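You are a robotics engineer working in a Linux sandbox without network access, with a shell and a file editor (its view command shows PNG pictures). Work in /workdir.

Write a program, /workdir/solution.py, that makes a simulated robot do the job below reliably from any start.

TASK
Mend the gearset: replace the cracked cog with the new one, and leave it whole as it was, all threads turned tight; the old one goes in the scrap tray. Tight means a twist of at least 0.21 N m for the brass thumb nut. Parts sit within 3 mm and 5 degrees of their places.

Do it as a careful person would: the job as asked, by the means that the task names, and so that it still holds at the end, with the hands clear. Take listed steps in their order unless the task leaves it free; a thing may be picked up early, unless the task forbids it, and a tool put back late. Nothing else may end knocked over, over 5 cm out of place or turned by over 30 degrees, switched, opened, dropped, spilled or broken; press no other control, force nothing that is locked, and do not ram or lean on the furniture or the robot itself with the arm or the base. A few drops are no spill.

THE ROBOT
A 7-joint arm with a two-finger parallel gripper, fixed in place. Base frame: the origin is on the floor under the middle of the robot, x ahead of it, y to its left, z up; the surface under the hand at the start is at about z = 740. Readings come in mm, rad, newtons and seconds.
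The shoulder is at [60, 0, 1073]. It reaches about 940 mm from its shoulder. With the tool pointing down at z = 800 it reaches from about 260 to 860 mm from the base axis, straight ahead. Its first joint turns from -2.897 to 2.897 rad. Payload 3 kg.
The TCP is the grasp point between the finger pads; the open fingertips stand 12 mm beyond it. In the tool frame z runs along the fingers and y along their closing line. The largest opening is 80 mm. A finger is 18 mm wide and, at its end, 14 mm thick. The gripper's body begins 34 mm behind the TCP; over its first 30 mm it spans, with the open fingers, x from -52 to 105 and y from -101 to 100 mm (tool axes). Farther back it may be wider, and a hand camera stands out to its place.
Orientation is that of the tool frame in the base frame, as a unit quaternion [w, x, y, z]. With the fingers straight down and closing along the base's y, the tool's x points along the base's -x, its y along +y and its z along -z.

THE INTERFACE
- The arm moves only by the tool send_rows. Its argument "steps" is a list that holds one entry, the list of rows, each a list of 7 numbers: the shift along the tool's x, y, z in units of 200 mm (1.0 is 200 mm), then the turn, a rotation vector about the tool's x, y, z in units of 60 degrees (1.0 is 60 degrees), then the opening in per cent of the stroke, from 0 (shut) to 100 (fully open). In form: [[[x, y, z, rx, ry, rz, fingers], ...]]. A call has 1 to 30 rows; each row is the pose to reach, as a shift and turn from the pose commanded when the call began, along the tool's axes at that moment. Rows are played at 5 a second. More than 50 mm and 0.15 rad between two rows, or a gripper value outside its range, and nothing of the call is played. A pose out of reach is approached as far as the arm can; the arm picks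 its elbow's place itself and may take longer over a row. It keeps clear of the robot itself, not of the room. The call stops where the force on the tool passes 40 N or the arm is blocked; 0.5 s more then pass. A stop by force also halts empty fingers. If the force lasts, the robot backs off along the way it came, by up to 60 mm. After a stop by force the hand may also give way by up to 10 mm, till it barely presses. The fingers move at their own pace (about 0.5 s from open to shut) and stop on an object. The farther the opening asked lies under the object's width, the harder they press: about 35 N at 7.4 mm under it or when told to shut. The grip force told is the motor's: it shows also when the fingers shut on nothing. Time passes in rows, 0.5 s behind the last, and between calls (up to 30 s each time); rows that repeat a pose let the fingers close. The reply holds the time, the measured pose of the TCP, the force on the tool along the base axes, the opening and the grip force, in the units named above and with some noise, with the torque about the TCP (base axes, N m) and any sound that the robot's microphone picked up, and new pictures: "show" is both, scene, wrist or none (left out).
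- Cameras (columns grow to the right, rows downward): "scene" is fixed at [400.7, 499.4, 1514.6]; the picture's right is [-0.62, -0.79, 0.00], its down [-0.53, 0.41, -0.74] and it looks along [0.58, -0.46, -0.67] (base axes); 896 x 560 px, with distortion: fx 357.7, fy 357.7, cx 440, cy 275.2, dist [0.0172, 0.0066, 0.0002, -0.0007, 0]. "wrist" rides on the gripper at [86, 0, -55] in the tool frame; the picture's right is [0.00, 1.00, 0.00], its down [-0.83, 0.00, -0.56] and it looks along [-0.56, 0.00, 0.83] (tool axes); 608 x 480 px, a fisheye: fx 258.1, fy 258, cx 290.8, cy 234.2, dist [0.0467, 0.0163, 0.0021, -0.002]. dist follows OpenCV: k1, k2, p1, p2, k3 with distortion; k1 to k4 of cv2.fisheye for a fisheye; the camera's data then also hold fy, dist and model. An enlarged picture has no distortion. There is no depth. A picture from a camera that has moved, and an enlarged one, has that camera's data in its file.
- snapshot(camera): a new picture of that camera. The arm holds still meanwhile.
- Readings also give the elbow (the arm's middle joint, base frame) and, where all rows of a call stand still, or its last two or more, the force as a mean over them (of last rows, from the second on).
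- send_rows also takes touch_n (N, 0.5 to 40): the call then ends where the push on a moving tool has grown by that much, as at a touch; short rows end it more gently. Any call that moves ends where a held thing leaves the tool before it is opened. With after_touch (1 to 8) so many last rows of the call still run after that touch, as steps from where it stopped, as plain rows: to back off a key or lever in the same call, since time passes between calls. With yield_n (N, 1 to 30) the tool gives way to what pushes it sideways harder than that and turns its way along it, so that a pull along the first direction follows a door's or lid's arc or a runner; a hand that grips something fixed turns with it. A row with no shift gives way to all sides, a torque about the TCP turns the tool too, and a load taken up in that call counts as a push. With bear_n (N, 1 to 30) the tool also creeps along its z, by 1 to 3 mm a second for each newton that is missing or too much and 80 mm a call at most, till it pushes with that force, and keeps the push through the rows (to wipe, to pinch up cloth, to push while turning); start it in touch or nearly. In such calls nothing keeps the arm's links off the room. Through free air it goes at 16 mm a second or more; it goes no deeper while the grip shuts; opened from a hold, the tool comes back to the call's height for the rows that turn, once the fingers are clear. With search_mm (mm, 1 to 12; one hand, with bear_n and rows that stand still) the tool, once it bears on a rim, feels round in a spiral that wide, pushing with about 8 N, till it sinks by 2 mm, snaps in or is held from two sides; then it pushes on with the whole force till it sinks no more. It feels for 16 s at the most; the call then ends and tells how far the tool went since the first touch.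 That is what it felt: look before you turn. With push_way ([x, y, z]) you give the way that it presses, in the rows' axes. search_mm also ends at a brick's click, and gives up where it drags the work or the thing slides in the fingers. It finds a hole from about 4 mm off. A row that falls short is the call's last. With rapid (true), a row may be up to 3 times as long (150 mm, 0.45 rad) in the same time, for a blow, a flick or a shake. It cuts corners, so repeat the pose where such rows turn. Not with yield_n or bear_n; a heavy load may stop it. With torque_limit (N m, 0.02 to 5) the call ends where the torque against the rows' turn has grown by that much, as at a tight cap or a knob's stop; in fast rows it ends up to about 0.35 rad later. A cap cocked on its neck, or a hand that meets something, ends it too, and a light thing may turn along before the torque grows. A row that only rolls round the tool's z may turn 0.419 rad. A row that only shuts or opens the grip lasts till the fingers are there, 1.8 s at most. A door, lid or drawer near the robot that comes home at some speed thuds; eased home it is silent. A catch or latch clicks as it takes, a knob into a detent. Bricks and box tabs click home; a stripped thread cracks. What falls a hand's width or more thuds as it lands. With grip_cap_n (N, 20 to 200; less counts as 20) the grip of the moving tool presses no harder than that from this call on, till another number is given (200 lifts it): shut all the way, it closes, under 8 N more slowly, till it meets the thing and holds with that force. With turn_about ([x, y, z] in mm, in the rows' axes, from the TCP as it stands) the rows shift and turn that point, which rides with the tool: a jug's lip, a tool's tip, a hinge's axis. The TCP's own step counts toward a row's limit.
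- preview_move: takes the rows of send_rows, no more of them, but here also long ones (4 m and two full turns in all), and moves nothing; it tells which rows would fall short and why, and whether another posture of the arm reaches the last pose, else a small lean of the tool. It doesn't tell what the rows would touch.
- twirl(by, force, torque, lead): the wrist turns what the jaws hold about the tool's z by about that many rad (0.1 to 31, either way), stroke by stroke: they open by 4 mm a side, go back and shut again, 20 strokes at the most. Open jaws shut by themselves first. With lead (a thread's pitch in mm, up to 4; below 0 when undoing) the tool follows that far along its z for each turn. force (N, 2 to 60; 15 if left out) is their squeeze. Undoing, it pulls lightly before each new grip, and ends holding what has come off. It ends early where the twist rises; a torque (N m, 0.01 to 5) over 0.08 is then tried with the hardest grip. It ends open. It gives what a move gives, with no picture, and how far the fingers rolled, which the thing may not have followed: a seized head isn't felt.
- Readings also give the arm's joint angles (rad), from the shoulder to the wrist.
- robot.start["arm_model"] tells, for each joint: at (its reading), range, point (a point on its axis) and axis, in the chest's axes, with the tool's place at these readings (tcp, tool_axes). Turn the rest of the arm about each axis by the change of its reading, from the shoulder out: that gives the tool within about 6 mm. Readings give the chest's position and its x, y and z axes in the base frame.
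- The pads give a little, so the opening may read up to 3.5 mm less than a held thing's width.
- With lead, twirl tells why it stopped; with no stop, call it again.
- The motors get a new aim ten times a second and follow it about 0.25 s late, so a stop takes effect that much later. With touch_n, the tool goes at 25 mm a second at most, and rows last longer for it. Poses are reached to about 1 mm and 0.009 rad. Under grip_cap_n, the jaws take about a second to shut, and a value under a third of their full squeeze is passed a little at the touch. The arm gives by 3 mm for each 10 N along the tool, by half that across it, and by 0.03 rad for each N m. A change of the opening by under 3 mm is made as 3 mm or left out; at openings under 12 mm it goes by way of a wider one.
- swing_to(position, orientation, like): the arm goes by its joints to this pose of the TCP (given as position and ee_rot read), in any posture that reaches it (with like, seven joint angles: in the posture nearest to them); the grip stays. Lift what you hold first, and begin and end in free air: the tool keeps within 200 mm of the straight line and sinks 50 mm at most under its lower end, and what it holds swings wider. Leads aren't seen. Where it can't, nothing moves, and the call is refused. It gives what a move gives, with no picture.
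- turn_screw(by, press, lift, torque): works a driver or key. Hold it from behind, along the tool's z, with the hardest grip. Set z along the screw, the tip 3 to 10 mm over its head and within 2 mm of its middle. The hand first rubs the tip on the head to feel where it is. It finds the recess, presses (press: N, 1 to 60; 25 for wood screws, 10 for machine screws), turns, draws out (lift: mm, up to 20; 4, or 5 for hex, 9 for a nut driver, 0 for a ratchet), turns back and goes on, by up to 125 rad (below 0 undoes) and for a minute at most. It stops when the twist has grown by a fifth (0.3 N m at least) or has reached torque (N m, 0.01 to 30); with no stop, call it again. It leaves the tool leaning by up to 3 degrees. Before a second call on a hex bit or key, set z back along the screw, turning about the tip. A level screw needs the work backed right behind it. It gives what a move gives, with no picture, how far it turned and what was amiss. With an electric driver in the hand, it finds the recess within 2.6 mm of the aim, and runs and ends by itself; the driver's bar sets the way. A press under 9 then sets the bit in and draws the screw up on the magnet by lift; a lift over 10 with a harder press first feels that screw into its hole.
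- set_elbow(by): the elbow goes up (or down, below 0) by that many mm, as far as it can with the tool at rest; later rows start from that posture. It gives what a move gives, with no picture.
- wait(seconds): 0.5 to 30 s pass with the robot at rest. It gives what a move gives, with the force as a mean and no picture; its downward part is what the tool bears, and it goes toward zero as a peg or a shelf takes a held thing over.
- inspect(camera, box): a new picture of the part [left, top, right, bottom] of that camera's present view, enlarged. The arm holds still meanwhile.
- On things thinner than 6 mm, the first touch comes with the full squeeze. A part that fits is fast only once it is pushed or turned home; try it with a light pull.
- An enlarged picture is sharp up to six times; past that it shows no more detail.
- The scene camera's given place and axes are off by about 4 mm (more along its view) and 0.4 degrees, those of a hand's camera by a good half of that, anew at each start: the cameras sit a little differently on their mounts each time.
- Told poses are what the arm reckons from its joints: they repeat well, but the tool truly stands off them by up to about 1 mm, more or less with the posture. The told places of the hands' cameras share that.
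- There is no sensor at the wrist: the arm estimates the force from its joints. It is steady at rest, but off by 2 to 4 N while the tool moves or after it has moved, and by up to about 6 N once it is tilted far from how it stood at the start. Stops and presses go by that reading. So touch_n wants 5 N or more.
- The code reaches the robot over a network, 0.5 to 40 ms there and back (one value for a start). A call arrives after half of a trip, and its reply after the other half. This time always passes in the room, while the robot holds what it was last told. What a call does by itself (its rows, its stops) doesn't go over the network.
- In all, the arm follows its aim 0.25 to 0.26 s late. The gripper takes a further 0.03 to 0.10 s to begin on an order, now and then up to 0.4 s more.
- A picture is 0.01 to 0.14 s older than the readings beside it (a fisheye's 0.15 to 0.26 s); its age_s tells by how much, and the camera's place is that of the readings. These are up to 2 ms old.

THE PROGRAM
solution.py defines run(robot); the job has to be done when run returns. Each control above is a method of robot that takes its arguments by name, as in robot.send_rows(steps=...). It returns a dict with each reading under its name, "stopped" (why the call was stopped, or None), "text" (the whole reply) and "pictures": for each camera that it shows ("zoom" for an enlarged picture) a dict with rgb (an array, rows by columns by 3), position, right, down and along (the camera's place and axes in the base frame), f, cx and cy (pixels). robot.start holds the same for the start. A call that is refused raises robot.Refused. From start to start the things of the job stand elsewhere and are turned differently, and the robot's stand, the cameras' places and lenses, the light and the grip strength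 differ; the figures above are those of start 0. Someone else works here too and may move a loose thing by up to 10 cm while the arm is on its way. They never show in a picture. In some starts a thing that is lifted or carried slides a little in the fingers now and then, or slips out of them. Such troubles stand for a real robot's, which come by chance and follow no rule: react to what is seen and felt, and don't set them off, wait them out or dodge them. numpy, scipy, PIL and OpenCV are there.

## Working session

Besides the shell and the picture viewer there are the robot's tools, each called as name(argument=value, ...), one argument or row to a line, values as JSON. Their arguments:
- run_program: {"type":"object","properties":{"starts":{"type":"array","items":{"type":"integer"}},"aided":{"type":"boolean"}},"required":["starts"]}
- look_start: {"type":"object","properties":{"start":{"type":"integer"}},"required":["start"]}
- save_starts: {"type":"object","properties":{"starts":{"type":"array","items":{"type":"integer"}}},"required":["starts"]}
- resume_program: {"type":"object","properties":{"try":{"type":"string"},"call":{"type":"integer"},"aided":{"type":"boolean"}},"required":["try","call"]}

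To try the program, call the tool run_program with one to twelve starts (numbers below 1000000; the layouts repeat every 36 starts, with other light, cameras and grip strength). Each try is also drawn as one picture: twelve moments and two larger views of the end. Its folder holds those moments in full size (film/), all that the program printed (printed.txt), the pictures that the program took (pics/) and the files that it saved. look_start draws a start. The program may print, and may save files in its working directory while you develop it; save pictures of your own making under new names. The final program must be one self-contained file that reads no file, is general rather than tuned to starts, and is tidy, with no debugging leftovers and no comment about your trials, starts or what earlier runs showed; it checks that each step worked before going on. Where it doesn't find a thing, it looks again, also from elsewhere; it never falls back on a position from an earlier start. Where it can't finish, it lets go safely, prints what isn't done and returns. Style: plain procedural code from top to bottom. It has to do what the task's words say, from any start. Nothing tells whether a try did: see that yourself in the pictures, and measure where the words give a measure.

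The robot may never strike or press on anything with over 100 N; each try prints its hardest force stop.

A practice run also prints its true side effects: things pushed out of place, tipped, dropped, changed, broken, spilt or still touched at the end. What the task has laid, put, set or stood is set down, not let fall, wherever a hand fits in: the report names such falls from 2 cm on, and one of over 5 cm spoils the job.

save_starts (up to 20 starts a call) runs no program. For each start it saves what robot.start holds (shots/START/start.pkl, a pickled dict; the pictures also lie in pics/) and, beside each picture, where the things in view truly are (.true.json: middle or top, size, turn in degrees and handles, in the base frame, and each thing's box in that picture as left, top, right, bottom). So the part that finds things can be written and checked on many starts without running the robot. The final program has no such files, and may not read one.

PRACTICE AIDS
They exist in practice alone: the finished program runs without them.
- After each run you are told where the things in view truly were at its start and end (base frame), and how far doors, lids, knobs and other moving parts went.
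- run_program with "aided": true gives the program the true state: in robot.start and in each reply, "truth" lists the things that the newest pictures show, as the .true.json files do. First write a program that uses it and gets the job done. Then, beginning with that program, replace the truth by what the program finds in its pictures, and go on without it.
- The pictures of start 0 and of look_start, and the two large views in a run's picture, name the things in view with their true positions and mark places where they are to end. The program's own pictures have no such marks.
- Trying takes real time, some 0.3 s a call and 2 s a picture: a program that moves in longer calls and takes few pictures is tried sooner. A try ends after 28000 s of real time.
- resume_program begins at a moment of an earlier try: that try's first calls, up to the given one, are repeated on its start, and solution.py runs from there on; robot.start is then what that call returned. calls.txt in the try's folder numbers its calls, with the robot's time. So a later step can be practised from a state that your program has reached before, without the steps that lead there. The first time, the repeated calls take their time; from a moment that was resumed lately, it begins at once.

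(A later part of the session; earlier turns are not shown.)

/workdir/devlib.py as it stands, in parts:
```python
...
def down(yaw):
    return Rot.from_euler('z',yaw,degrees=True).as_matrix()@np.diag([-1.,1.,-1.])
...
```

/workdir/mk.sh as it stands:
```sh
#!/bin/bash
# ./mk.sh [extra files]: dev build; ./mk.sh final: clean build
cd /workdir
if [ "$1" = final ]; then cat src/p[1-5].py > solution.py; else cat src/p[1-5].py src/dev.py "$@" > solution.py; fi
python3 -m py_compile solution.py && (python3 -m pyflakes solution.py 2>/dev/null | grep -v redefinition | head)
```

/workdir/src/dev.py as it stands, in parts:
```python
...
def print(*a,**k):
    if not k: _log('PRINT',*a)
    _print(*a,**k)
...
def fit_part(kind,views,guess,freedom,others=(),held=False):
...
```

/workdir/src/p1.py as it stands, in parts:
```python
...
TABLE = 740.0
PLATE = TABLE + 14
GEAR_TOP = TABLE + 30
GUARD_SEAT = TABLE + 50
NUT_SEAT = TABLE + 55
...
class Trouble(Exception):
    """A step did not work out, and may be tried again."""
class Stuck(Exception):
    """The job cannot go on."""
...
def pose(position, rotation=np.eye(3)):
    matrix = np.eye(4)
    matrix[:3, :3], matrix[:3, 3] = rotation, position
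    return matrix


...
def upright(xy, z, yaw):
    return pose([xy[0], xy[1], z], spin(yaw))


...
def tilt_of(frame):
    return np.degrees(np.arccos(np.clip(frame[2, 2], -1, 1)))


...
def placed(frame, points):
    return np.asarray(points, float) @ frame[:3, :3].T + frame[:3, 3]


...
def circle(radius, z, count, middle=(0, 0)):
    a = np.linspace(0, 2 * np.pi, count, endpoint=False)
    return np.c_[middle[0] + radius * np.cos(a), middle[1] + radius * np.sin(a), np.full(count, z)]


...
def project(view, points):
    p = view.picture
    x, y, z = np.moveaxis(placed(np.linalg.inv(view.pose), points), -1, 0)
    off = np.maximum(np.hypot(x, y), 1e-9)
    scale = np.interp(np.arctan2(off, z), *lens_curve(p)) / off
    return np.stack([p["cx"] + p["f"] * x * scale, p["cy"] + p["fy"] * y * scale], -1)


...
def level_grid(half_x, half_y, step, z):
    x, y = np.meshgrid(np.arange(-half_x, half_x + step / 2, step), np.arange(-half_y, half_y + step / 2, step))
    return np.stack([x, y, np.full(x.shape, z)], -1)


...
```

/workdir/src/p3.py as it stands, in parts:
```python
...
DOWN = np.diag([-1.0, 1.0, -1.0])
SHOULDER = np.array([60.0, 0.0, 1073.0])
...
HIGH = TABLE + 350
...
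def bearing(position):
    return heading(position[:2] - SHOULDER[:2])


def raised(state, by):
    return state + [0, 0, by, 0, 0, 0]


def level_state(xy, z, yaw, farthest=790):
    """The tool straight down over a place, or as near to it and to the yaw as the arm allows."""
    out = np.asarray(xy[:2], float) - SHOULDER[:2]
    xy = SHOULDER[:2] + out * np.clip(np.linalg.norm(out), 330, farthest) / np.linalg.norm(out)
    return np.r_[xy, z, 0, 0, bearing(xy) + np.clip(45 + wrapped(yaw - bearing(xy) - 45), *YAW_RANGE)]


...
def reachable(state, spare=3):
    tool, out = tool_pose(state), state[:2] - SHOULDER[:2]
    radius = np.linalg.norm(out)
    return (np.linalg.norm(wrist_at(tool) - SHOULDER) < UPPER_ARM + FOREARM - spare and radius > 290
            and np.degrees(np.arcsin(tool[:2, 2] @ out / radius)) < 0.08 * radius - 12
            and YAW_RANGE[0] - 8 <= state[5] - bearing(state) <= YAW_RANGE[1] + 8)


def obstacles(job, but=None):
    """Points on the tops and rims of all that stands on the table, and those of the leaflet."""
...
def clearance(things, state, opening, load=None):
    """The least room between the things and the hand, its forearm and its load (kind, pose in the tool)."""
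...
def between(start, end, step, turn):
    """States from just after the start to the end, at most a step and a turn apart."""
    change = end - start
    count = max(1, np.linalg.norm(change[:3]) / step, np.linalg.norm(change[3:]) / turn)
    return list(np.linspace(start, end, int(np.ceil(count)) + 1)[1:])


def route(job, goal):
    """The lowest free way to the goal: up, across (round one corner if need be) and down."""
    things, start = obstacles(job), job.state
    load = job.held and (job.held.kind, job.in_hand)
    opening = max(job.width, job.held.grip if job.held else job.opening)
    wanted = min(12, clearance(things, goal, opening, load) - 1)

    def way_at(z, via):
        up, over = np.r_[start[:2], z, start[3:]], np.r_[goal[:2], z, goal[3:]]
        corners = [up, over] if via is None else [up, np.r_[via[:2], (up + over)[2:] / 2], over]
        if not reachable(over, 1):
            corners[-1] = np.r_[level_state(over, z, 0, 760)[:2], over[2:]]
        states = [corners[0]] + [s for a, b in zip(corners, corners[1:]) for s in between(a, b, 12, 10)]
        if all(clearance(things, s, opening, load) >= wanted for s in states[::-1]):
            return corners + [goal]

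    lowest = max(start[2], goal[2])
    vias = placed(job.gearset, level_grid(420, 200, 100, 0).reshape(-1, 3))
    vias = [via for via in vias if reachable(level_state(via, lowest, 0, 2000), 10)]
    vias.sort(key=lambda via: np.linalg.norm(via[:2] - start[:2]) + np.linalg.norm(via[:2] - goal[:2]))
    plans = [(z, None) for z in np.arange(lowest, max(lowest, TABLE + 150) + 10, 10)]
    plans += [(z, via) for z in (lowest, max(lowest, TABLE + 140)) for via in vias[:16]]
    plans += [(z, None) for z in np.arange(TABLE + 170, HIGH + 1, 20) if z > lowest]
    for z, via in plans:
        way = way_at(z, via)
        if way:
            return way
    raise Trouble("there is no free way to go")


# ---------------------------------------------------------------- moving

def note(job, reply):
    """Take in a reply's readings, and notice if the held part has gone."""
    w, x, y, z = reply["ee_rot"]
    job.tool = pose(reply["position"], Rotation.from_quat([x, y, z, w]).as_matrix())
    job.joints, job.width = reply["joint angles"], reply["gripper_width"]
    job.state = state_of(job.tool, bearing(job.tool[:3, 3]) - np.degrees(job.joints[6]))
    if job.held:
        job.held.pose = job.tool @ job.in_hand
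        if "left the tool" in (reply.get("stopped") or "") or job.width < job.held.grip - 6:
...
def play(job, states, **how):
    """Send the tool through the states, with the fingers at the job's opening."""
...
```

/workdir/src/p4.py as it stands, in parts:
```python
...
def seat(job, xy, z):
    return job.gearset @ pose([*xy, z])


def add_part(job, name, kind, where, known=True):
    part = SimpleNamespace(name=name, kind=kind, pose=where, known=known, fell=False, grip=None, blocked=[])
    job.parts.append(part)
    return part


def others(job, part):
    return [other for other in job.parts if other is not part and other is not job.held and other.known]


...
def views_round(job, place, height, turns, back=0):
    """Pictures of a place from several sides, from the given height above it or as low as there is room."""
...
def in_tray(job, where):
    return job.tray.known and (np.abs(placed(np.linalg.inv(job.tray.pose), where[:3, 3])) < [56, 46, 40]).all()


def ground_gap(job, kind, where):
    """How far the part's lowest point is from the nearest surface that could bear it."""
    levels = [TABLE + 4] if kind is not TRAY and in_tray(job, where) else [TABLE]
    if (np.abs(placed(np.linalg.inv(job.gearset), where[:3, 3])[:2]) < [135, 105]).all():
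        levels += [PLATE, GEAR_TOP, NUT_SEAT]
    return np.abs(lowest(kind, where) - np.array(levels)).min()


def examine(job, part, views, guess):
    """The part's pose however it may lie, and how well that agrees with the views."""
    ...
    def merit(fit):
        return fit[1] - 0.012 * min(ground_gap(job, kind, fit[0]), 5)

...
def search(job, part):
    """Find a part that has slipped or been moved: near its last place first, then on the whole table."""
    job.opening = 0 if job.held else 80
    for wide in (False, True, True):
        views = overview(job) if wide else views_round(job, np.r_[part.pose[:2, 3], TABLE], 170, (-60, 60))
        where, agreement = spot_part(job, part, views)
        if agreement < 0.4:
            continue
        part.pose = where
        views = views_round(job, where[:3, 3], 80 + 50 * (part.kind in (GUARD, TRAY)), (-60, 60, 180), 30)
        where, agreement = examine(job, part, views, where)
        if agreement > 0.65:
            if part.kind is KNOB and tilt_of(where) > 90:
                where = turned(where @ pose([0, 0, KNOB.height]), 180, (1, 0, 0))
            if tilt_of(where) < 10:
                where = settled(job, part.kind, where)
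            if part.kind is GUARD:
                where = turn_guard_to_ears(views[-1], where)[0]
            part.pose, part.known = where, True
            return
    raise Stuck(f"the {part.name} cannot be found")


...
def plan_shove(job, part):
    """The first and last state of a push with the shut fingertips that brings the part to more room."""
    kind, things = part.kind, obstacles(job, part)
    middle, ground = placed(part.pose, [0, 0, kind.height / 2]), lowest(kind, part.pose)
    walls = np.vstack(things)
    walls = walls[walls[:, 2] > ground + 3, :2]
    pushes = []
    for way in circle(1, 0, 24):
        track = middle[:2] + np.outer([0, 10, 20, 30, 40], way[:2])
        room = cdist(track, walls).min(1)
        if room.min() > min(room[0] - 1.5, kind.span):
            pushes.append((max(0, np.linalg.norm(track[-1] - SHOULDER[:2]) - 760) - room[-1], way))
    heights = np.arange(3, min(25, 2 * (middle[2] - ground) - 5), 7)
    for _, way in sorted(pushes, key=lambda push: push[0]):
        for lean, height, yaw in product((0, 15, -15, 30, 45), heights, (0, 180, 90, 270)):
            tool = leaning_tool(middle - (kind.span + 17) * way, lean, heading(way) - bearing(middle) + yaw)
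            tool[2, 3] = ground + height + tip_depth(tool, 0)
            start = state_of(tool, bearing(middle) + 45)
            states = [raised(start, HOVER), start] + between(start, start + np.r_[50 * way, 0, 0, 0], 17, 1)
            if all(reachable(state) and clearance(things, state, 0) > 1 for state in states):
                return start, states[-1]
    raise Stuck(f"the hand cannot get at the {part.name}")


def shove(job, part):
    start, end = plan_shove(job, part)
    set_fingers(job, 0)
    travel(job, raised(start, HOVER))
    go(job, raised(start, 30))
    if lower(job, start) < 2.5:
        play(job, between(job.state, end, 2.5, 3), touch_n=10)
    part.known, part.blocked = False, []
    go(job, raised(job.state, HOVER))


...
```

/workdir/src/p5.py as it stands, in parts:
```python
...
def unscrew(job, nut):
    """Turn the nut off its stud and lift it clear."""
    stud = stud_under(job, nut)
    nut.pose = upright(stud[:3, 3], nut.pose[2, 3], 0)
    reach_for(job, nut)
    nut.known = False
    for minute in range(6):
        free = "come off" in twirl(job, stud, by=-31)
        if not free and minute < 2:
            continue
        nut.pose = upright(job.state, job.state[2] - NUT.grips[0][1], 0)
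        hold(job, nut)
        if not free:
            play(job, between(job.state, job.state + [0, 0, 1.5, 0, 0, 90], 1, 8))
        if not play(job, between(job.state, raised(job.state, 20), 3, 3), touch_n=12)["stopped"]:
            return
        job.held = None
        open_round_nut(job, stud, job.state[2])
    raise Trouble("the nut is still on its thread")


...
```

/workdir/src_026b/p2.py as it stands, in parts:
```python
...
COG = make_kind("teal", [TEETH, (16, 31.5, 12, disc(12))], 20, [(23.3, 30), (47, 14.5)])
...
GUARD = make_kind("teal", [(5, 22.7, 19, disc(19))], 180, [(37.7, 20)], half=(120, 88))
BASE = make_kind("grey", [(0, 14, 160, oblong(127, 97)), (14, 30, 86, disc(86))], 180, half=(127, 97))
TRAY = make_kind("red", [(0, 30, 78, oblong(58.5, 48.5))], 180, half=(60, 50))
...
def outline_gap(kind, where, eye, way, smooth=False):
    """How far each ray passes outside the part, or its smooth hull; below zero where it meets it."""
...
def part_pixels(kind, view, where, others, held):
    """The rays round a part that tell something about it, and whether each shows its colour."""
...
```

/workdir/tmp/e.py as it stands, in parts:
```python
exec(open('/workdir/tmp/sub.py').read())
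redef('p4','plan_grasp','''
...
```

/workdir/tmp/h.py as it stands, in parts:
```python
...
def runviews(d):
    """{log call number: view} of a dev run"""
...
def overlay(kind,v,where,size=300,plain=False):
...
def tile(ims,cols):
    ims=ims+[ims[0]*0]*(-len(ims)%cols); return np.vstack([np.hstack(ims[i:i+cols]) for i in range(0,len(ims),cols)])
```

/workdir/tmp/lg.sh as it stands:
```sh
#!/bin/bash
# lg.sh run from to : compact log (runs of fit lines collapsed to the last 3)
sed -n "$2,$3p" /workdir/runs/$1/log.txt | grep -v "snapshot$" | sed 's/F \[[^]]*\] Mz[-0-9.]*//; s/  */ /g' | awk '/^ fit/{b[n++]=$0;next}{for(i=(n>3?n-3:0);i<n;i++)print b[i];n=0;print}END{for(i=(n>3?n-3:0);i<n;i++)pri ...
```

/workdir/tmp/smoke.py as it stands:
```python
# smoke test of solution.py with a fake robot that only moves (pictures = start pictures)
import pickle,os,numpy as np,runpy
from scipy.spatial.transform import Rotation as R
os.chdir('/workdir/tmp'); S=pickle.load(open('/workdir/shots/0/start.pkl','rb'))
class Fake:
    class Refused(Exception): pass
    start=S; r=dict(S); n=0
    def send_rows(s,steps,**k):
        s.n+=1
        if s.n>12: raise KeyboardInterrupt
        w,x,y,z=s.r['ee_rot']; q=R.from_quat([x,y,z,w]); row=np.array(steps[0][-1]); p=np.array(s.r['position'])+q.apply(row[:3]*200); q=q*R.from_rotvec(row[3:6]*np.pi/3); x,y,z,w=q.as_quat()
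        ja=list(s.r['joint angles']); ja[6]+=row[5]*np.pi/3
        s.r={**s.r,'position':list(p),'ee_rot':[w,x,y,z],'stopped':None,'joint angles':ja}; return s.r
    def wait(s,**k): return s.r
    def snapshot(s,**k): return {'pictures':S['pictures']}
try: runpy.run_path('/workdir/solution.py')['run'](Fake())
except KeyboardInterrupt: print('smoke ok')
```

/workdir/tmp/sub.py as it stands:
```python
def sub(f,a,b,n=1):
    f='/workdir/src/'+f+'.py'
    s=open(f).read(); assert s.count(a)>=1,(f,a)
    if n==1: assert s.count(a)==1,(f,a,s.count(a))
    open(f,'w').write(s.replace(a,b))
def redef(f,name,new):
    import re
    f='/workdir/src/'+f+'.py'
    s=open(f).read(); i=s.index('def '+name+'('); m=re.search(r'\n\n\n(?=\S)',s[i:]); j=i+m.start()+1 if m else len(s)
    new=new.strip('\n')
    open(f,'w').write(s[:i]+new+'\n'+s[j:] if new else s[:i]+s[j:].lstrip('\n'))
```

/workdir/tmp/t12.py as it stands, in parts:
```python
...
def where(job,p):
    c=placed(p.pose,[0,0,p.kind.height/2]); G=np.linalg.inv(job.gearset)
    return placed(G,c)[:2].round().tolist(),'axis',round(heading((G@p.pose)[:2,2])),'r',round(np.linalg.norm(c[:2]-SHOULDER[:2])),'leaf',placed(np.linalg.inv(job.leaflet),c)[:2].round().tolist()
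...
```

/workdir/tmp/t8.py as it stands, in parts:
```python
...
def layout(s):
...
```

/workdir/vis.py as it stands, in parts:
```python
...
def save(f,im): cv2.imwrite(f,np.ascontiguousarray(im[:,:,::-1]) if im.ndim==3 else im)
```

View /workdir/runs/030_start98/film.png

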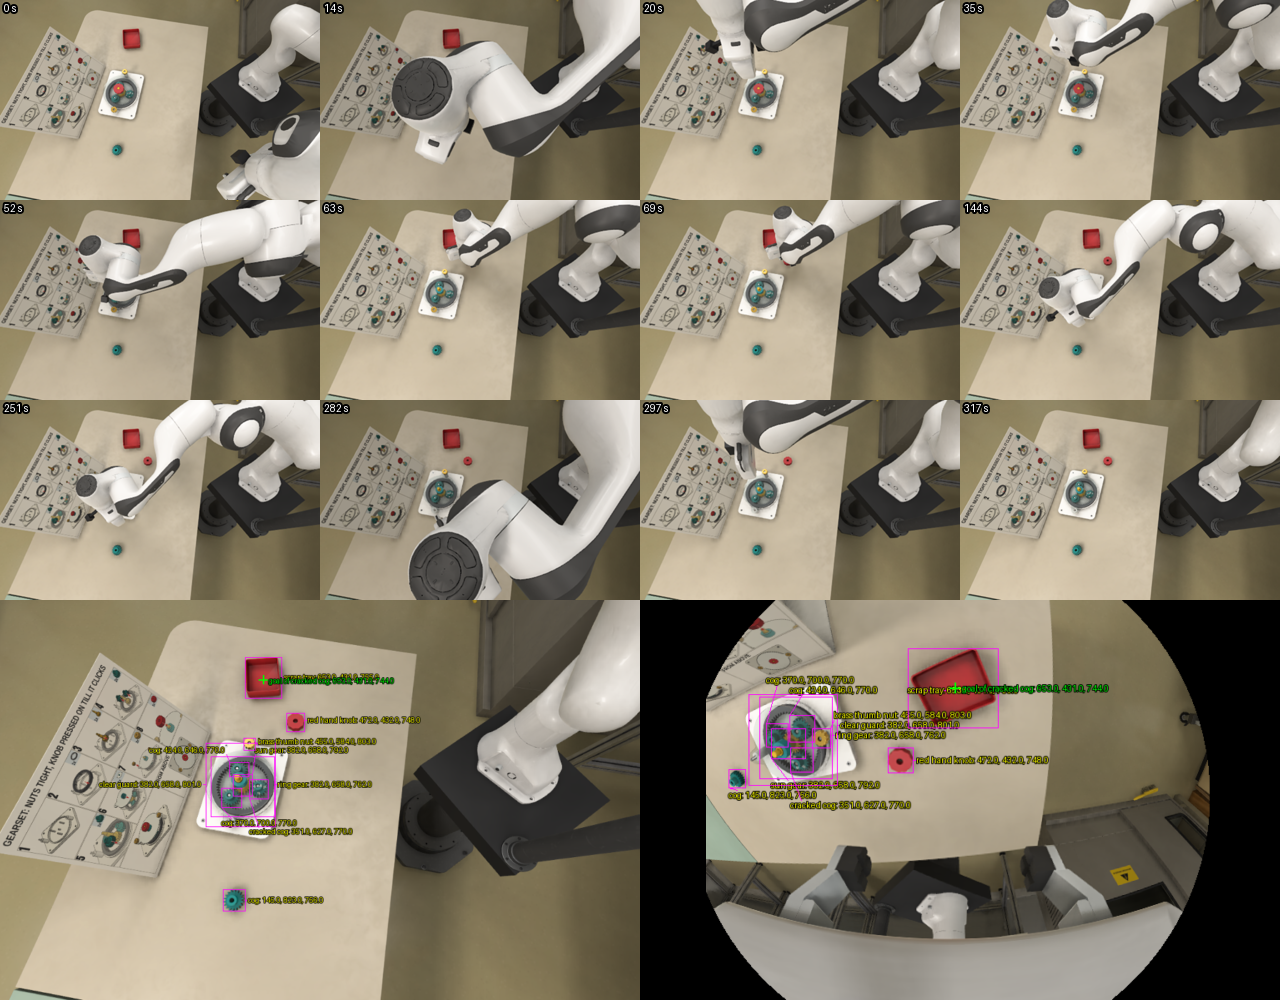

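```bash
cd /workdir && for f in runs/02[34]_*/log.txt runs/027_*/log.txt runs/030_*/log.txt; do grep -B1 "left the tool\|left the fingers" $f | grep "left the tool" | sed 's/F \[[^]]*\] Mz[-0-9.]*//; s/  */ /g; s/dev\[[^]]*\] arm[-0-9/]*//; s/q\[[^]]*\]//' | cut -c1-110 | sed "s|^|$(dirname $f | cut -c6-) |"; done; echo; tmp/lg.sh 030_start73 300 900 150 | sed 's/dev\[[^]]*\] arm[-0-9/]*//; s/q\[[^]]*\]//' | tail -22
```

```text
023_start16 #126 t1136 take>lift 9 [294.1 666.2 837.4 0.4 -0.2 90.3] w11.6 g35  stopped in row 6: the held thing left the 
023_start28 #171 t615 hover_over>travel 13 [206.8 710. 836. 0. 0.4 207.5] w0.0 g34  stopped in row 6: the held thing left 
023_start3 #104 t519 take>lift 9 [641.6 144.2 834.2 0.2 0.1 170.2] w0.0 g35  stopped in row 9: the held thing left the to
023_start8 #75 t457 hover_over>travel 19 [397.7 497.7 843. -0.1 -0.1 248.4] w0.0 g35  stopped in row 9: the held thing le
023_start8 #117 t539 take>lift 9 [640.7 362.8 818.1 0.3 0. 75. ] w0.0 g34  stopped in row 7: the held thing left the tool
023_start8 #190 t667 take>lift 4 [767.6 27.2 774.9 0.2 -0. 156.1] w0.0 g34  stopped in row 4: the held thing left the too
024_start12 #88 t485 hover_over>travel 16 [339. 541. 868.3 0.3 -0. 222.2] w0.0 g28  stopped in row 6: the held thing left 
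024_start12 #162 t606 hover_over>travel 17 [317. 528.4 868.1 0.1 0.1 222.3] w0.0 g26  stopped in row 10: the held thing le
024_start15 #36 t57 hover_over>travel 14 [685.5 155.7 863. 0.1 -0.3 -55.3] w0.0 g29  stopped in row 5: the held thing left
024_start15 #112 t528 hover_over>travel 16 [549.9 244.7 868.7 -0.1 -0.3 182.1] w0.0 g32  stopped in row 7: the held thing 
024_start15 #205 t683 hover_over>travel 11 [598.2 460.1 796. -0.2 -0.1 5.4] w0.0 g34  stopped in row 2: the held thing lef
024_start2 #157 t584 hover_over>travel 13 [668.9 377.2 834.5 -0.1 0. 143.2] w0.0 g31  stopped in row 10: the held thing l
024_start7 #126 t607 hover_over>travel 22 [748.8 290.7 851. 0.1 -0.2 35.6] w0.0 g30  stopped in row 7: the held thing lef
027_start23 #284 t1021 take>lift 4 [654.4 -82.4 790. 0. -0. 163.2] w0.0 g35  stopped in row 4: the held thing left the too
027_start31 #161 t615 hover_over>travel 17 [311.1 464.2 867.9 -0.1 0.1 212.8] w0.0 g32  stopped in row 5: the held thing l
027_start31 #205 t688 hover_over>travel 14 [199.3 713. 835.5 0.2 0.2 226.3] w0.0 g33  stopped in row 6: the held thing lef
027_start31 #328 t963 take>lift 4 [101.1 579.6 773.7 0.3 0.1 260.2] w0.0 g33  stopped in row 4: the held thing left the to
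027_start33 #222 t893 hover_over>travel 11 [609.8 -54.4 834.7 -0.2 0.1 102.8] w0.0 g31  stopped in row 7: the held thing l
027_start33 #279 t1120 hover_over>travel 15 [543.6 104.1 859.8 -0.1 -0.1 3.7] w0.0 g28  stopped in row 9: the held thing l
027_start34 #387 t1243 hover_over>travel 22 [235.8 571.4 810. -37.2 8.3 195.9] w0.0 g29  stopped in row 11: the held thing
027_start34 #599 t1894 take>lift 4 [237.1 482.7 775.8 -22.6 12.5 240.7] w0.0 g24  stopped in row 4: the held thing left th
030_start61 #59 t121 hover_over>travel 15 [660.1 365.8 862.7 -0.3 0.2 -28.8] w0.0 g22   stopped in row 11: the held thing 
030_start61 #414 t1421 hover_over>travel 16 [ 604. -142. 835.7 -0.4 -0. 113. ] w0.0 g31   stopped in row 6: the held thing
030_start70 #74 t466 hover_over>travel 15 [458.6 426.3 813.5 0.1 0.1 196.9] w0.0 g27   stopped in row 13: the held thing l
030_start70 #247 t914 hover_over>travel 17 [458.3 446.4 795.4 14. -4. 185.7] w0.0 g28   stopped in row 8: the held thing l
030_start70 #270 t964 take>lift 4 [448.9 490.9 774.7 22.3 -13.1 58.2] w0.0 g27   stopped in row 4: the held thing left the
030_start80 #168 t682 take>lift 4 [830.4 193.4 789.1 0.2 -0. 155.7] w0.0 g30   stopped in row 4: the held thing left the t
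030_start81 #321 t1023 take>lift 4 [409. 459.7 774.6 -0.2 0.2 228.4] w0.0 g27   stopped in row 4: the held thing left the 
030_start81 #346 t1070 hover_over>travel 12 [416.7 565.6 835.3 -0.4 0.2 191.5] w0.0 g29   stopped in row 8: the held thing

 fit COG x3 [635. 143.6 750.5] tilt33/36 yaw-7.2 a=0.83 1.3s err[ 1. 3.7 -6. ] dyaw-3.2 tilt0
 fit COG x3 [643.1 148.2 770.4] tilt157/-120 yaw13.5 a=0.90 1.0s err[ -1.1 -2.4 -14.3] dyaw-2.5 tilt0
 fit COG x3 [642. 149. 750.6] tilt26/-144 yaw-14.7 a=0.82 1.2s err[-4.6 0. -4.9] dyaw9.3 tilt0
PRINT Stopped: the hand cannot get at the cracked cog. Not done: put the cracked cog in the scrap tray; fit the new cog; put the guard back; tighten t
#225 t844 back_off>set_fingers 1 [670.1 151.6 833.4 0.1 0.1 194. ] w79.6   
#226 t845 give_up>back_off 3 [669.5 151.3 876.5 0.1 0. 194. ] w79.6   
```

```bash
cd /workdir && n=$(grep -n "PRINT Again" runs/030_start73/log.txt | tail -1 | cut -d: -f1); sed -n "$((n-4)),\$p" runs/030_start73/log.txt | grep -v snapshot | sed 's/F \[[^]]*\] Mz[-0-9.]*//; s/  */ /g; s/dev\[[^]]*\] arm[-0-9/]*//; s/q\[[^]]*\]//' | cut -c1-130 | awk '!/^ fit/ || /tilt[0-9]\/|tilt1[5-8][0-9]\//' | head -30; ls runs/030_start73/pics | tail -8 | tr '\n' ' '
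```

```text
#204 t779 take>reach_for 2 [641. 145.5 814. 0.4 -0.3 189.9] w39.8   
#205 t782 reach_for>lower 13 {'touch_n': 7} [640.6 143.4 783.5 -0. 0.1 190.2] w39.8   
#206 t783 hold>set_fingers 1 [640.8 144.2 783.6 0. -0. 190.3] w22.6 g44   
#207 t784 take>lift 4 [640.9 142.8 806.3 0. -0. 190.3] w28.9   
PRINT Again: the cracked cog left the fingers.
#208 t785 back_off>set_fingers 1 [641.1 143.7 806.2 0. -0. 190.3] w40.6   
#209 t786 back_off 3 [640.9 144. 875.9 0. -0. 190.3] w40.6   
#210 t791 views_round>travel 20 [642. 142.8 910. -0.5 0.2 73.6] w79.6   
#213 t797 views_round>travel 21 [640.6 142.8 910. 0.3 -0.1 -46.1] w79.6   
 fit COG x2 [640.9 144.2 753.7] tilt0/0 yaw-9.9 a=0.97 0.6s err[-0.1 -0.8 -0.3] dyaw-5.9 tilt0
#216 t800 views_round>travel 5 [619.9 166.3 833.9 -0.2 -0.1 -46.2] w79.6   
#219 t806 views_round>travel 21 [633. 115.2 833.5 -0.1 0.1 74. ] w79.6   
#222 t812 views_round>travel 21 [670.1 151.8 833.2 0.2 0.1 194.1] w79.6   
 fit COG x3 [640.8 145.6 751.5] tilt6/-141 yaw-12.1 a=0.84 1.5s err[-1.5 -0.4 -2.6] dyaw-8.1 tilt0
 fit COG x3 [643.4 146.4 771.3] tilt167/-135 yaw19.4 a=0.83 1.5s err[ -0.1 -1.1 -14.3] dyaw3.4 tilt0
 fit COG x3 [643.1 148.2 770.4] tilt157/-120 yaw13.5 a=0.90 1.0s err[ -1.1 -2.4 -14.3] dyaw-2.5 tilt0
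PRINT Stopped: the hand cannot get at the cracked cog. Not done: put the cracked cog in the scrap tray; fit the new cog; put the g
#225 t844 back_off>set_fingers 1 [670.1 151.6 833.4 0.1 0.1 194. ] w79.6   
#226 t845 give_up>back_off 3 [669.5 151.3 876.5 0.1 0. 194. ] w79.6   
250_wrist.json 250_wrist.png 253_wrist.json 253_wrist.png 256_wrist.json 256_wrist.png 259_wrist.json 259_wrist.png 
```

```bash
cd /workdir && cat tmp/h.py tmp/t7.py; grep -n "cal \[" runs/030_start73/log.txt; cat runs/030_start73/pics/259_wrist.json | cut -c1-600; tail -12 runs/030_start73/calls.txt | tr '\n' ';'
```

```text
import sys,glob,json,pickle,time,warnings,re; sys.path.insert(0,'/workdir')
import vis
from vis import load,gtruth,save
for f in sorted(glob.glob('/workdir/src/p[0-9].py')): exec(compile(open(f).read(),f,'exec'))
np.set_printoptions(precision=2,suppress=True,linewidth=200)
DS=(0,1,3,5,8,10,13,16,17,21,22,27)
def wr(s): return sorted(glob.glob(f'/workdir/runs/012_start{s}/pics/*_wrist.png'))
def things(s):
    out={}
    for c in ('scene','wrist'):
        for t in json.load(open(f'/workdir/shots/{s%36}/pics/000_{c}.true.json'))['things']:
            if 'centre' in t: out[(t['name'],tuple(t['centre']))]=t
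    return list(out.values())
CAMT=pose([86,0,-55],np.array([[0,1,0],[-0.829,0,-0.559],[-0.559,0,0.829]]).T)
def mv(f,mount=np.eye(4),width=80):
    v=make_view(load(f),mount); v.tool=v.told@np.linalg.inv(CAMT); v.width=width; return v
def runviews(d):
    """{log call number: view} of a dev run"""
    L=open(f'/workdir/runs/{d}/log.txt').read().split('\n'); fs=sorted(glob.glob(f'/workdir/runs/{d}/pics/*_wrist.png'),key=lambda f:int(f.split('/')[-1].split('_')[0]))[1:]
    mount=np.eye(4)
    for l in L:
        if l.startswith('    cal'):
            g=re.findall(r'\[([^\]]*)\]',l); mount=offset(np.r_[[float(x) for x in g[1].split()],[float(x) for x in g[2].split(',')]])
    out={}; w=80; k=0
    for l in L:
        m=re.search(r' w([\d.]+)',l)
        if l.startswith('#') and m: w=float(m.group(1))
        if l.startswith('#') and l.split()[1]=='snapshot' and k<len(fs):
            out[int(l.split()[0][1:])]=(fs[k],mount,w); k+=1
    return lambda n: mv(*out[n]),out
def overlay(kind,v,where,size=300,plain=False):
    H,W=v.rgb.shape[:2]; c=project(v,placed(where,[0,0,kind.height/2])); d=np.linalg.norm(where[:3,3]-v.pose[:3,3]); r=(np.hypot(kind.radius,kind.height/2)+12)/d*v.picture['f']*1.1
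    uv=np.stack(np.meshgrid(np.linspace(c[0]-r,c[0]+r,size),np.linspace(c[1]-r,c[1]+r,size)),-1)
    im=cv2.remap(v.rgb,uv.astype(np.float32),None,cv2.INTER_CUBIC); way=rays(v,uv)
    if plain: return im
    g=(outline_gap(kind,where,v.pose[:3,3],way.reshape(-1,3))<0).reshape(size,size).astype(np.uint8)
    m=cv2.remap(colour_mask(v,kind.colour).astype(np.uint8),uv.astype(np.float32),None,cv2.INTER_NEAREST)
    k=np.ones((2,2),np.uint8)
    im[cv2.morphologyEx(m,cv2.MORPH_GRADIENT,k)>0]=(255,255,0)
    im[cv2.morphologyEx(behind_hand(v,way).astype(np.uint8),cv2.MORPH_GRADIENT,k)>0]=(0,255,0)
    im[cv2.morphologyEx(g,cv2.MORPH_GRADIENT,k)>0]=(0,0,255)
    return im
def tile(ims,cols):
    ims=ims+[ims[0]*0]*(-len(ims)%cols); return np.vstack([np.hstack(ims[i:i+cols]) for i in range(0,len(ims),cols)])
# examine regression: every "x3" group in the logs
exec(open('/workdir/tmp/h.py').read())
def cases(d):
    L=open(f'/workdir/runs/{d}/log.txt').read().split('\n'); snaps=[]; last=None; prev=''
    for l in L:
        if l.startswith('#') and l.split()[1]=='snapshot': snaps.append(int(l.split()[0][1:]))
        m=re.match(r'    fit (\w+) x3 \[([^\]]*)\].*err\[([^\]]*)\] dyaw\S+ tilt(\d+)',l)
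        if m and ' x3 ' not in prev and 'tilt' in l:
            K=globals()[m.group(1)]; p=np.array(m.group(2).split(),float); e=np.array(m.group(3).split(),float)
            t=re.search(r'tilt(\d+)/(\S+)',l); tl,hd=float(t.group(1)),float(t.group(2))
            c=p+spin(hd)@spin(tl,(0,1,0))@[0,0,K.height/2]-e
            yield m.group(1),snaps[-3:],c,int(m.group(4))
        prev=l
for d in sys.argv[1:]:
    V,idx=runviews(d)
    for k,sn,c,tilt in cases(d):
        if len(d)>12 and d.startswith('019') and sn[0]>130: break
        K=globals()[k]; vs=[V(n) for n in sn]
        job=SimpleNamespace(gearset=upright((0,0),0,0),parts=[],held=None,tray=SimpleNamespace(known=False))
        t=time.time(); w,a=examine(job,SimpleNamespace(kind=K),vs,upright(c+[2,-2,0],c[2]-K.height/2+3,10))
        print(d,sn[0],k,'true',tilt,'->',round(tilt_of(w)),'hd',round(heading(w[:2,2])),'a',round(a,2),placed(w,[0,0,K.height/2])-c,f'{time.time()-t:.0f}s',flush=True)
23:    cal [685.1 144.2] -90.04 [ 0.7 -0.4  0.2] [-0.19, -0.1, 0.08] 19
{"position": [752.5, 171.9, 887.2], "right": [0.242, -0.9703, -0.0009], "down": [-0.8007, -0.2002, 0.5646], "along": [-0.548, -0.1359, -0.8254], "f": 258.1, "cx": 290.8, "cy": 234.2, "fy": 258.0, "dist": [0.0467, 0.0163, 0.0021, -0.002], "model": "fisheye", "age_s": 0.198}
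215 798.0 s snapshot;216 800.3 s send_rows;217 801.3 s wait;218 801.4 s snapshot;219 806.1 s send_rows;220 807.2 s wait;221 807.2 s snapshot;222 812.0 s send_rows;223 813.1 s wait;224 813.1 s snapshot;225 843.9 s send_rows;226 845.0 s send_rows;
```

```bash
cd /workdir && cat > tmp/t14.py <<'EOF'
exec(open('/workdir/tmp/t8.py').read().split("if __name__")[0])
V,idx=runviews('030_start73'); job=layout(1); [job.parts.remove(n) for n in job.nuts]
add_part(job,'base',BASE,seat(job,(0,0),TABLE)); p=job.cogs[0]
vs=[V(n) for n in (218,221,224)]; w=upright((641,145),PLATE,-9.9)
r,a=fit_part(COG,vs,w,[10,10,10,20,20,180],others(job,p)); print(r[:3,3],tilt_of(r),a)
r2,a=fit_part(COG,vs,w,[.3,.3,.3,0,0,180],others(job,p)); print(r2[:3,3],tilt_of(r2),a)
ims=[overlay(COG,v,r2) for v in vs]
for v in vs:
    eye,way,col=part_pixels(COG,v,r2,others(job,p),False); g=outline_gap(COG,r2,eye,way); im=v.rgb.copy(); px=project(v,eye+100*way).round().astype(int)
    for m,c in (((g<0)&~col,(255,0,0)),((g>0)&(g<5)&col,(255,255,0))): im[px[m,1],px[m,0]]=c
    v2=SimpleNamespace(**{**vars(v),'rgb':im}); ims.append(overlay(COG,v2,r2,plain=True))
from PIL import Image; Image.fromarray(tile(ims,3)).save('/workdir/tmp/o1.png')
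EOF
python3 tmp/t14.py
```

```text
[640.8  145.62 751.48] 5.831553515003526 0.8363848850798598
[641.07 144.86 753.31] 8.537736462515939e-07 0.8452200303490136
```

View /workdir/tmp/o1.png

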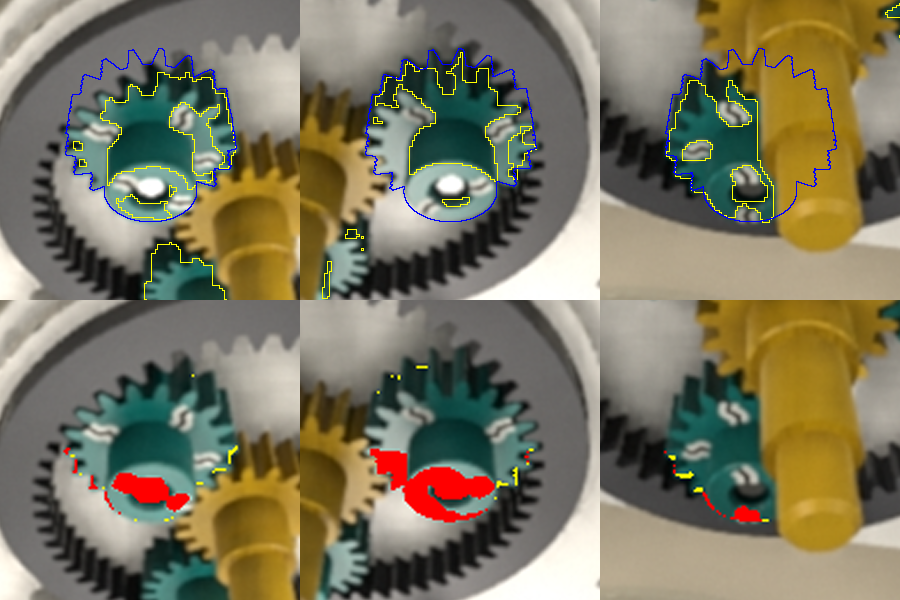

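```bash
cd /workdir && cat > tmp/ed.py <<'EOF'
exec(open('/workdir/tmp/sub.py').read())
redef('p4','ground_gap','''
def doubt(job, kind, where):
    """How unlikely a pose is for hanging over, or sinking into, the surfaces that could bear the part."""
    beyond = np.max(np.abs(placed(np.linalg.inv(job.gearset), where[:3, 3])[:2]) - BASE.half)
    levels = [PLATE, GEAR_TOP, NUT_SEAT] if beyond < 8 else []
    if beyond > -max(kind.half):
        levels.append(TABLE + 4 if kind is not TRAY and in_tray(job, where) else TABLE)
    gaps = lowest(kind, where) - np.array(levels)
    return 0.012 * min(np.abs(gaps).min(), 5) + 0.02 * max(0, -gaps.max() - 3)
''')
sub('p4','return fit[1] - 0.012 * min(ground_gap(job, kind, fit[0]), 5)','return fit[1] - doubt(job, kind, fit[0])')
sub('p4','fell=False, grip=None, blocked=[])','fell=False,\n                           grip=None, blocked=[], skew=0)')
sub('p4','''        views = views_round(job, where[:3, 3], 80 + 50 * (part.kind in (GUARD, TRAY)), (-60, 60, 180), 30)
''','''        turns, part.skew = np.array([-60, 60, 180]) - part.skew, (part.skew + 40) % 120
        views = views_round(job, where[:3, 3], 80 + 50 * (part.kind in (GUARD, TRAY)), turns, 30)
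''')
sub('p4','''    raise Stuck(f"the hand cannot get at the {part.name}")


def shove(job, part):
    start, end = plan_shove(job, part)
''','''    raise Trouble(f"the hand cannot get at the {part.name}")


def shove(job, part):
    part.known, part.blocked = False, []
    start, end = plan_shove(job, part)
''')
sub('p4','''        play(job, between(job.state, end, 2.5, 3), touch_n=10)
    part.known, part.blocked = False, []
''','''        play(job, between(job.state, end, 2.5, 3), touch_n=10)
''')
redef('p3','route','''
def route(job, goal):
    """The lowest free way to the goal: up, across (round one corner if need be) and down.
    A held part is kept from passing over rims and other things, where a fall would send it rolling."""
    things, start = obstacles(job), job.state
    load = job.held and (job.held.kind, job.in_hand)
    opening = max(job.width, job.held.grip if job.held else job.opening)
    wanted = min(12, clearance(things, goal, opening, load) - 1)

    def legs(via):
        return np.linalg.norm(via - [start[:2], goal[:2]], axis=1) + 1e-3

    def hazard(via):
        tracks = [np.linspace(via, end[:2], 25) for end in (start, goal)]
        shares = [np.mean(cdist(track, things[0][:, :2]).min(1) < job.held.kind.half[1] + 10) for track in tracks]
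        return legs(via) @ (1 + 4 * np.array(shares))

    def way_at(z, via):
        up, over = np.r_[start[:2], z, start[3:]], np.r_[goal[:2], z, goal[3:]]
        corners = [up, over]
        if via is not None:
            corners.insert(1, np.r_[via, (legs(via) @ [over, up] / legs(via).sum())[2:]])
        if not reachable(over, 1):
            corners[-1] = np.r_[level_state(over, z, 0, 760)[:2], over[2:]]
        states = [corners[0]] + [s for a, b in zip(corners, corners[1:]) for s in between(a, b, 12, 10)]
        if all(clearance(things, s, opening, load) >= wanted for s in states[::-1]):
            return corners + [goal]

    lowest = max(start[2], goal[2])
    vias = placed(job.gearset, level_grid(400, 200, 50, 0).reshape(-1, 3))[:, :2]
    vias = [via for via in vias if reachable(level_state(via, lowest + 20, 0, 2000), 10)]
    vias.sort(key=lambda via: legs(via).sum())
    heights = np.arange(lowest, max(lowest, TABLE + 150) + 10, 10)
    plans = list(product(heights[:4], [min(vias + [(start + goal)[:2] / 2], key=hazard)])) if job.held else []
    plans += product(heights, [None])
    plans += product((lowest, max(lowest, TABLE + 140)), vias[:60])
    plans += [(z, None) for z in np.arange(TABLE + 170, HIGH + 1, 20) if z > lowest]
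    for z, via in plans:
        way = way_at(z, via)
        if way:
            return way
    raise Trouble("there is no free way to go")
''')
sub('p5','raised(job.state, 20), 3, 3), touch_n=12)','raised(job.state, 15), 3, 3), touch_n=12)')
EOF
python3 tmp/ed.py; ./mk.sh; cat > tmp/t15.py <<'EOF'
exec(open('/workdir/tmp/t8.py').read().split("if __name__")[0])
from PIL import Image
ims=[]
for s in (26,34,16,8,1,21):
    job=layout(s); add_part(job,'guard',GUARD,seat(job,(0,0),GUARD_SEAT)); G=np.linalg.inv(job.gearset)
    im=np.full((300,440,3),255,np.uint8); px=lambda P:(placed(G,np.c_[P[:,:2],0*P[:,0]])[:,:2]*[.5,-.5]+[220,130]).round().astype(np.int32)
    for q in px(np.vstack(obstacles(job))): cv2.circle(im,tuple(map(int,q)),0,(120,120,120))
    T=[]
    for part,z0,spot in ((job.nuts[0],840,(-170,-150)),(job.nuts[1],840,(170,-150)),(job.nuts[1],840,(380,-60)),(job.nuts[0],840,(-380,-30))):
        job.held=part; part.grip=28.5; job.width=28.5; job.state=level_state(part.pose[:3,3],z0,bearing(part.pose[:3,3])+45,900); job.in_hand=pose([0,0,14.5],DOWN)
        g=level_state(placed(job.gearset,[*spot,0]),790,bearing(part.pose[:3,3])+100); t=time.time()
        try: w=np.array([job.state]+route(job,g)); cv2.polylines(im,[px(w)],False,(255,0,0)); T.append((round(time.time()-t,1),int(w[:,2].max())))
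        except Trouble: T.append('none')
    print(s,T); ims.append(im)
Image.fromarray(tile(ims,3)).save('/workdir/tmp/o1.png')
V,idx=runviews('030_start73'); job=layout(1); [job.parts.remove(n) for n in job.nuts]
add_part(job,'base',BASE,seat(job,(0,0),TABLE)); p=job.cogs[0]
w,a=examine(job,p,[V(n) for n in (218,221,224)],upright((641,145),PLATE,-9.9)); print(w[:3,3],tilt_of(w),a)
EOF
python3 tmp/t15.py
```

```text
26 [(0.1, 840), (0.1, 840), (0.1, 840), (0.1, 840)]
34 [(0.1, 840), (0.1, 840), (0.1, 840), (0.1, 840)]
16 [(0.1, 840), (0.1, 840), (0.1, 840), (0.1, 840)]
8 [(0.1, 840), (0.1, 840), (0.1, 840), (0.1, 840)]
1 [(0.1, 840), (0.1, 840), (0.1, 840), (0.1, 840)]
21 [(0.1, 840), (0.1, 840), (0.1, 840), (0.1, 840)]
[640.86 145.62 751.47] 5.836964255185002 0.8391424437721952
```

View /workdir/tmp/o1.png

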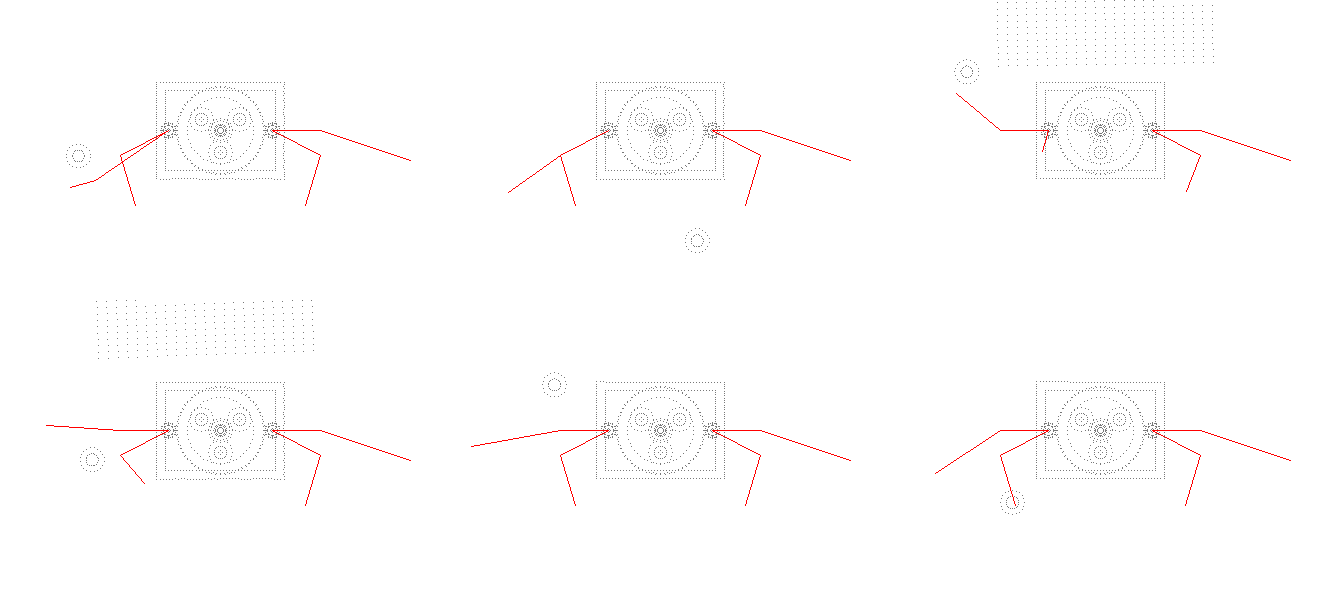

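```bash
cd /workdir && cat > tmp/ed.py <<'EOF'
exec(open('/workdir/tmp/sub.py').read())
sub('p3','''        tracks = [np.linspace(via, end[:2], 25) for end in (start, goal)]
        shares = [np.mean(cdist(track, things[0][:, :2]).min(1) < job.held.kind.half[1] + 10) for track in tracks]
        return legs(via) @ (1 + 4 * np.array(shares))
''','''        track = np.vstack([np.linspace(via, end[:2], 25) for end in (start, goal)])
        bad = cdist(track, things[0][:, :2]).min(1) < job.held.kind.half[1] + 10
        bad |= np.linalg.norm(track - SHOULDER[:2], axis=1) > 780
        return legs(via) @ (1 + 4 * bad.reshape(2, -1).mean(1))
''')
sub('p3','''    A held part is kept from passing over rims and other things, where a fall would send it rolling."""''','''    A held part is kept away from rims and from the end of the arm's reach, where a fall could lose it."""''')
EOF
python3 tmp/ed.py; ./mk.sh; python3 tmp/t15.py | head -3; ./mk.sh tmp/x4.py; python3 tmp/smoke.py
```

```text
26 [(0.1, 840), (0.1, 840), (0.1, 840), (0.1, 840)]
34 [(0.1, 840), (0.1, 840), (0.1, 840), (0.1, 840)]
16 [(0.1, 840), (0.1, 840), (0.1, 840), (0.1, 840)]
smoke ok
```

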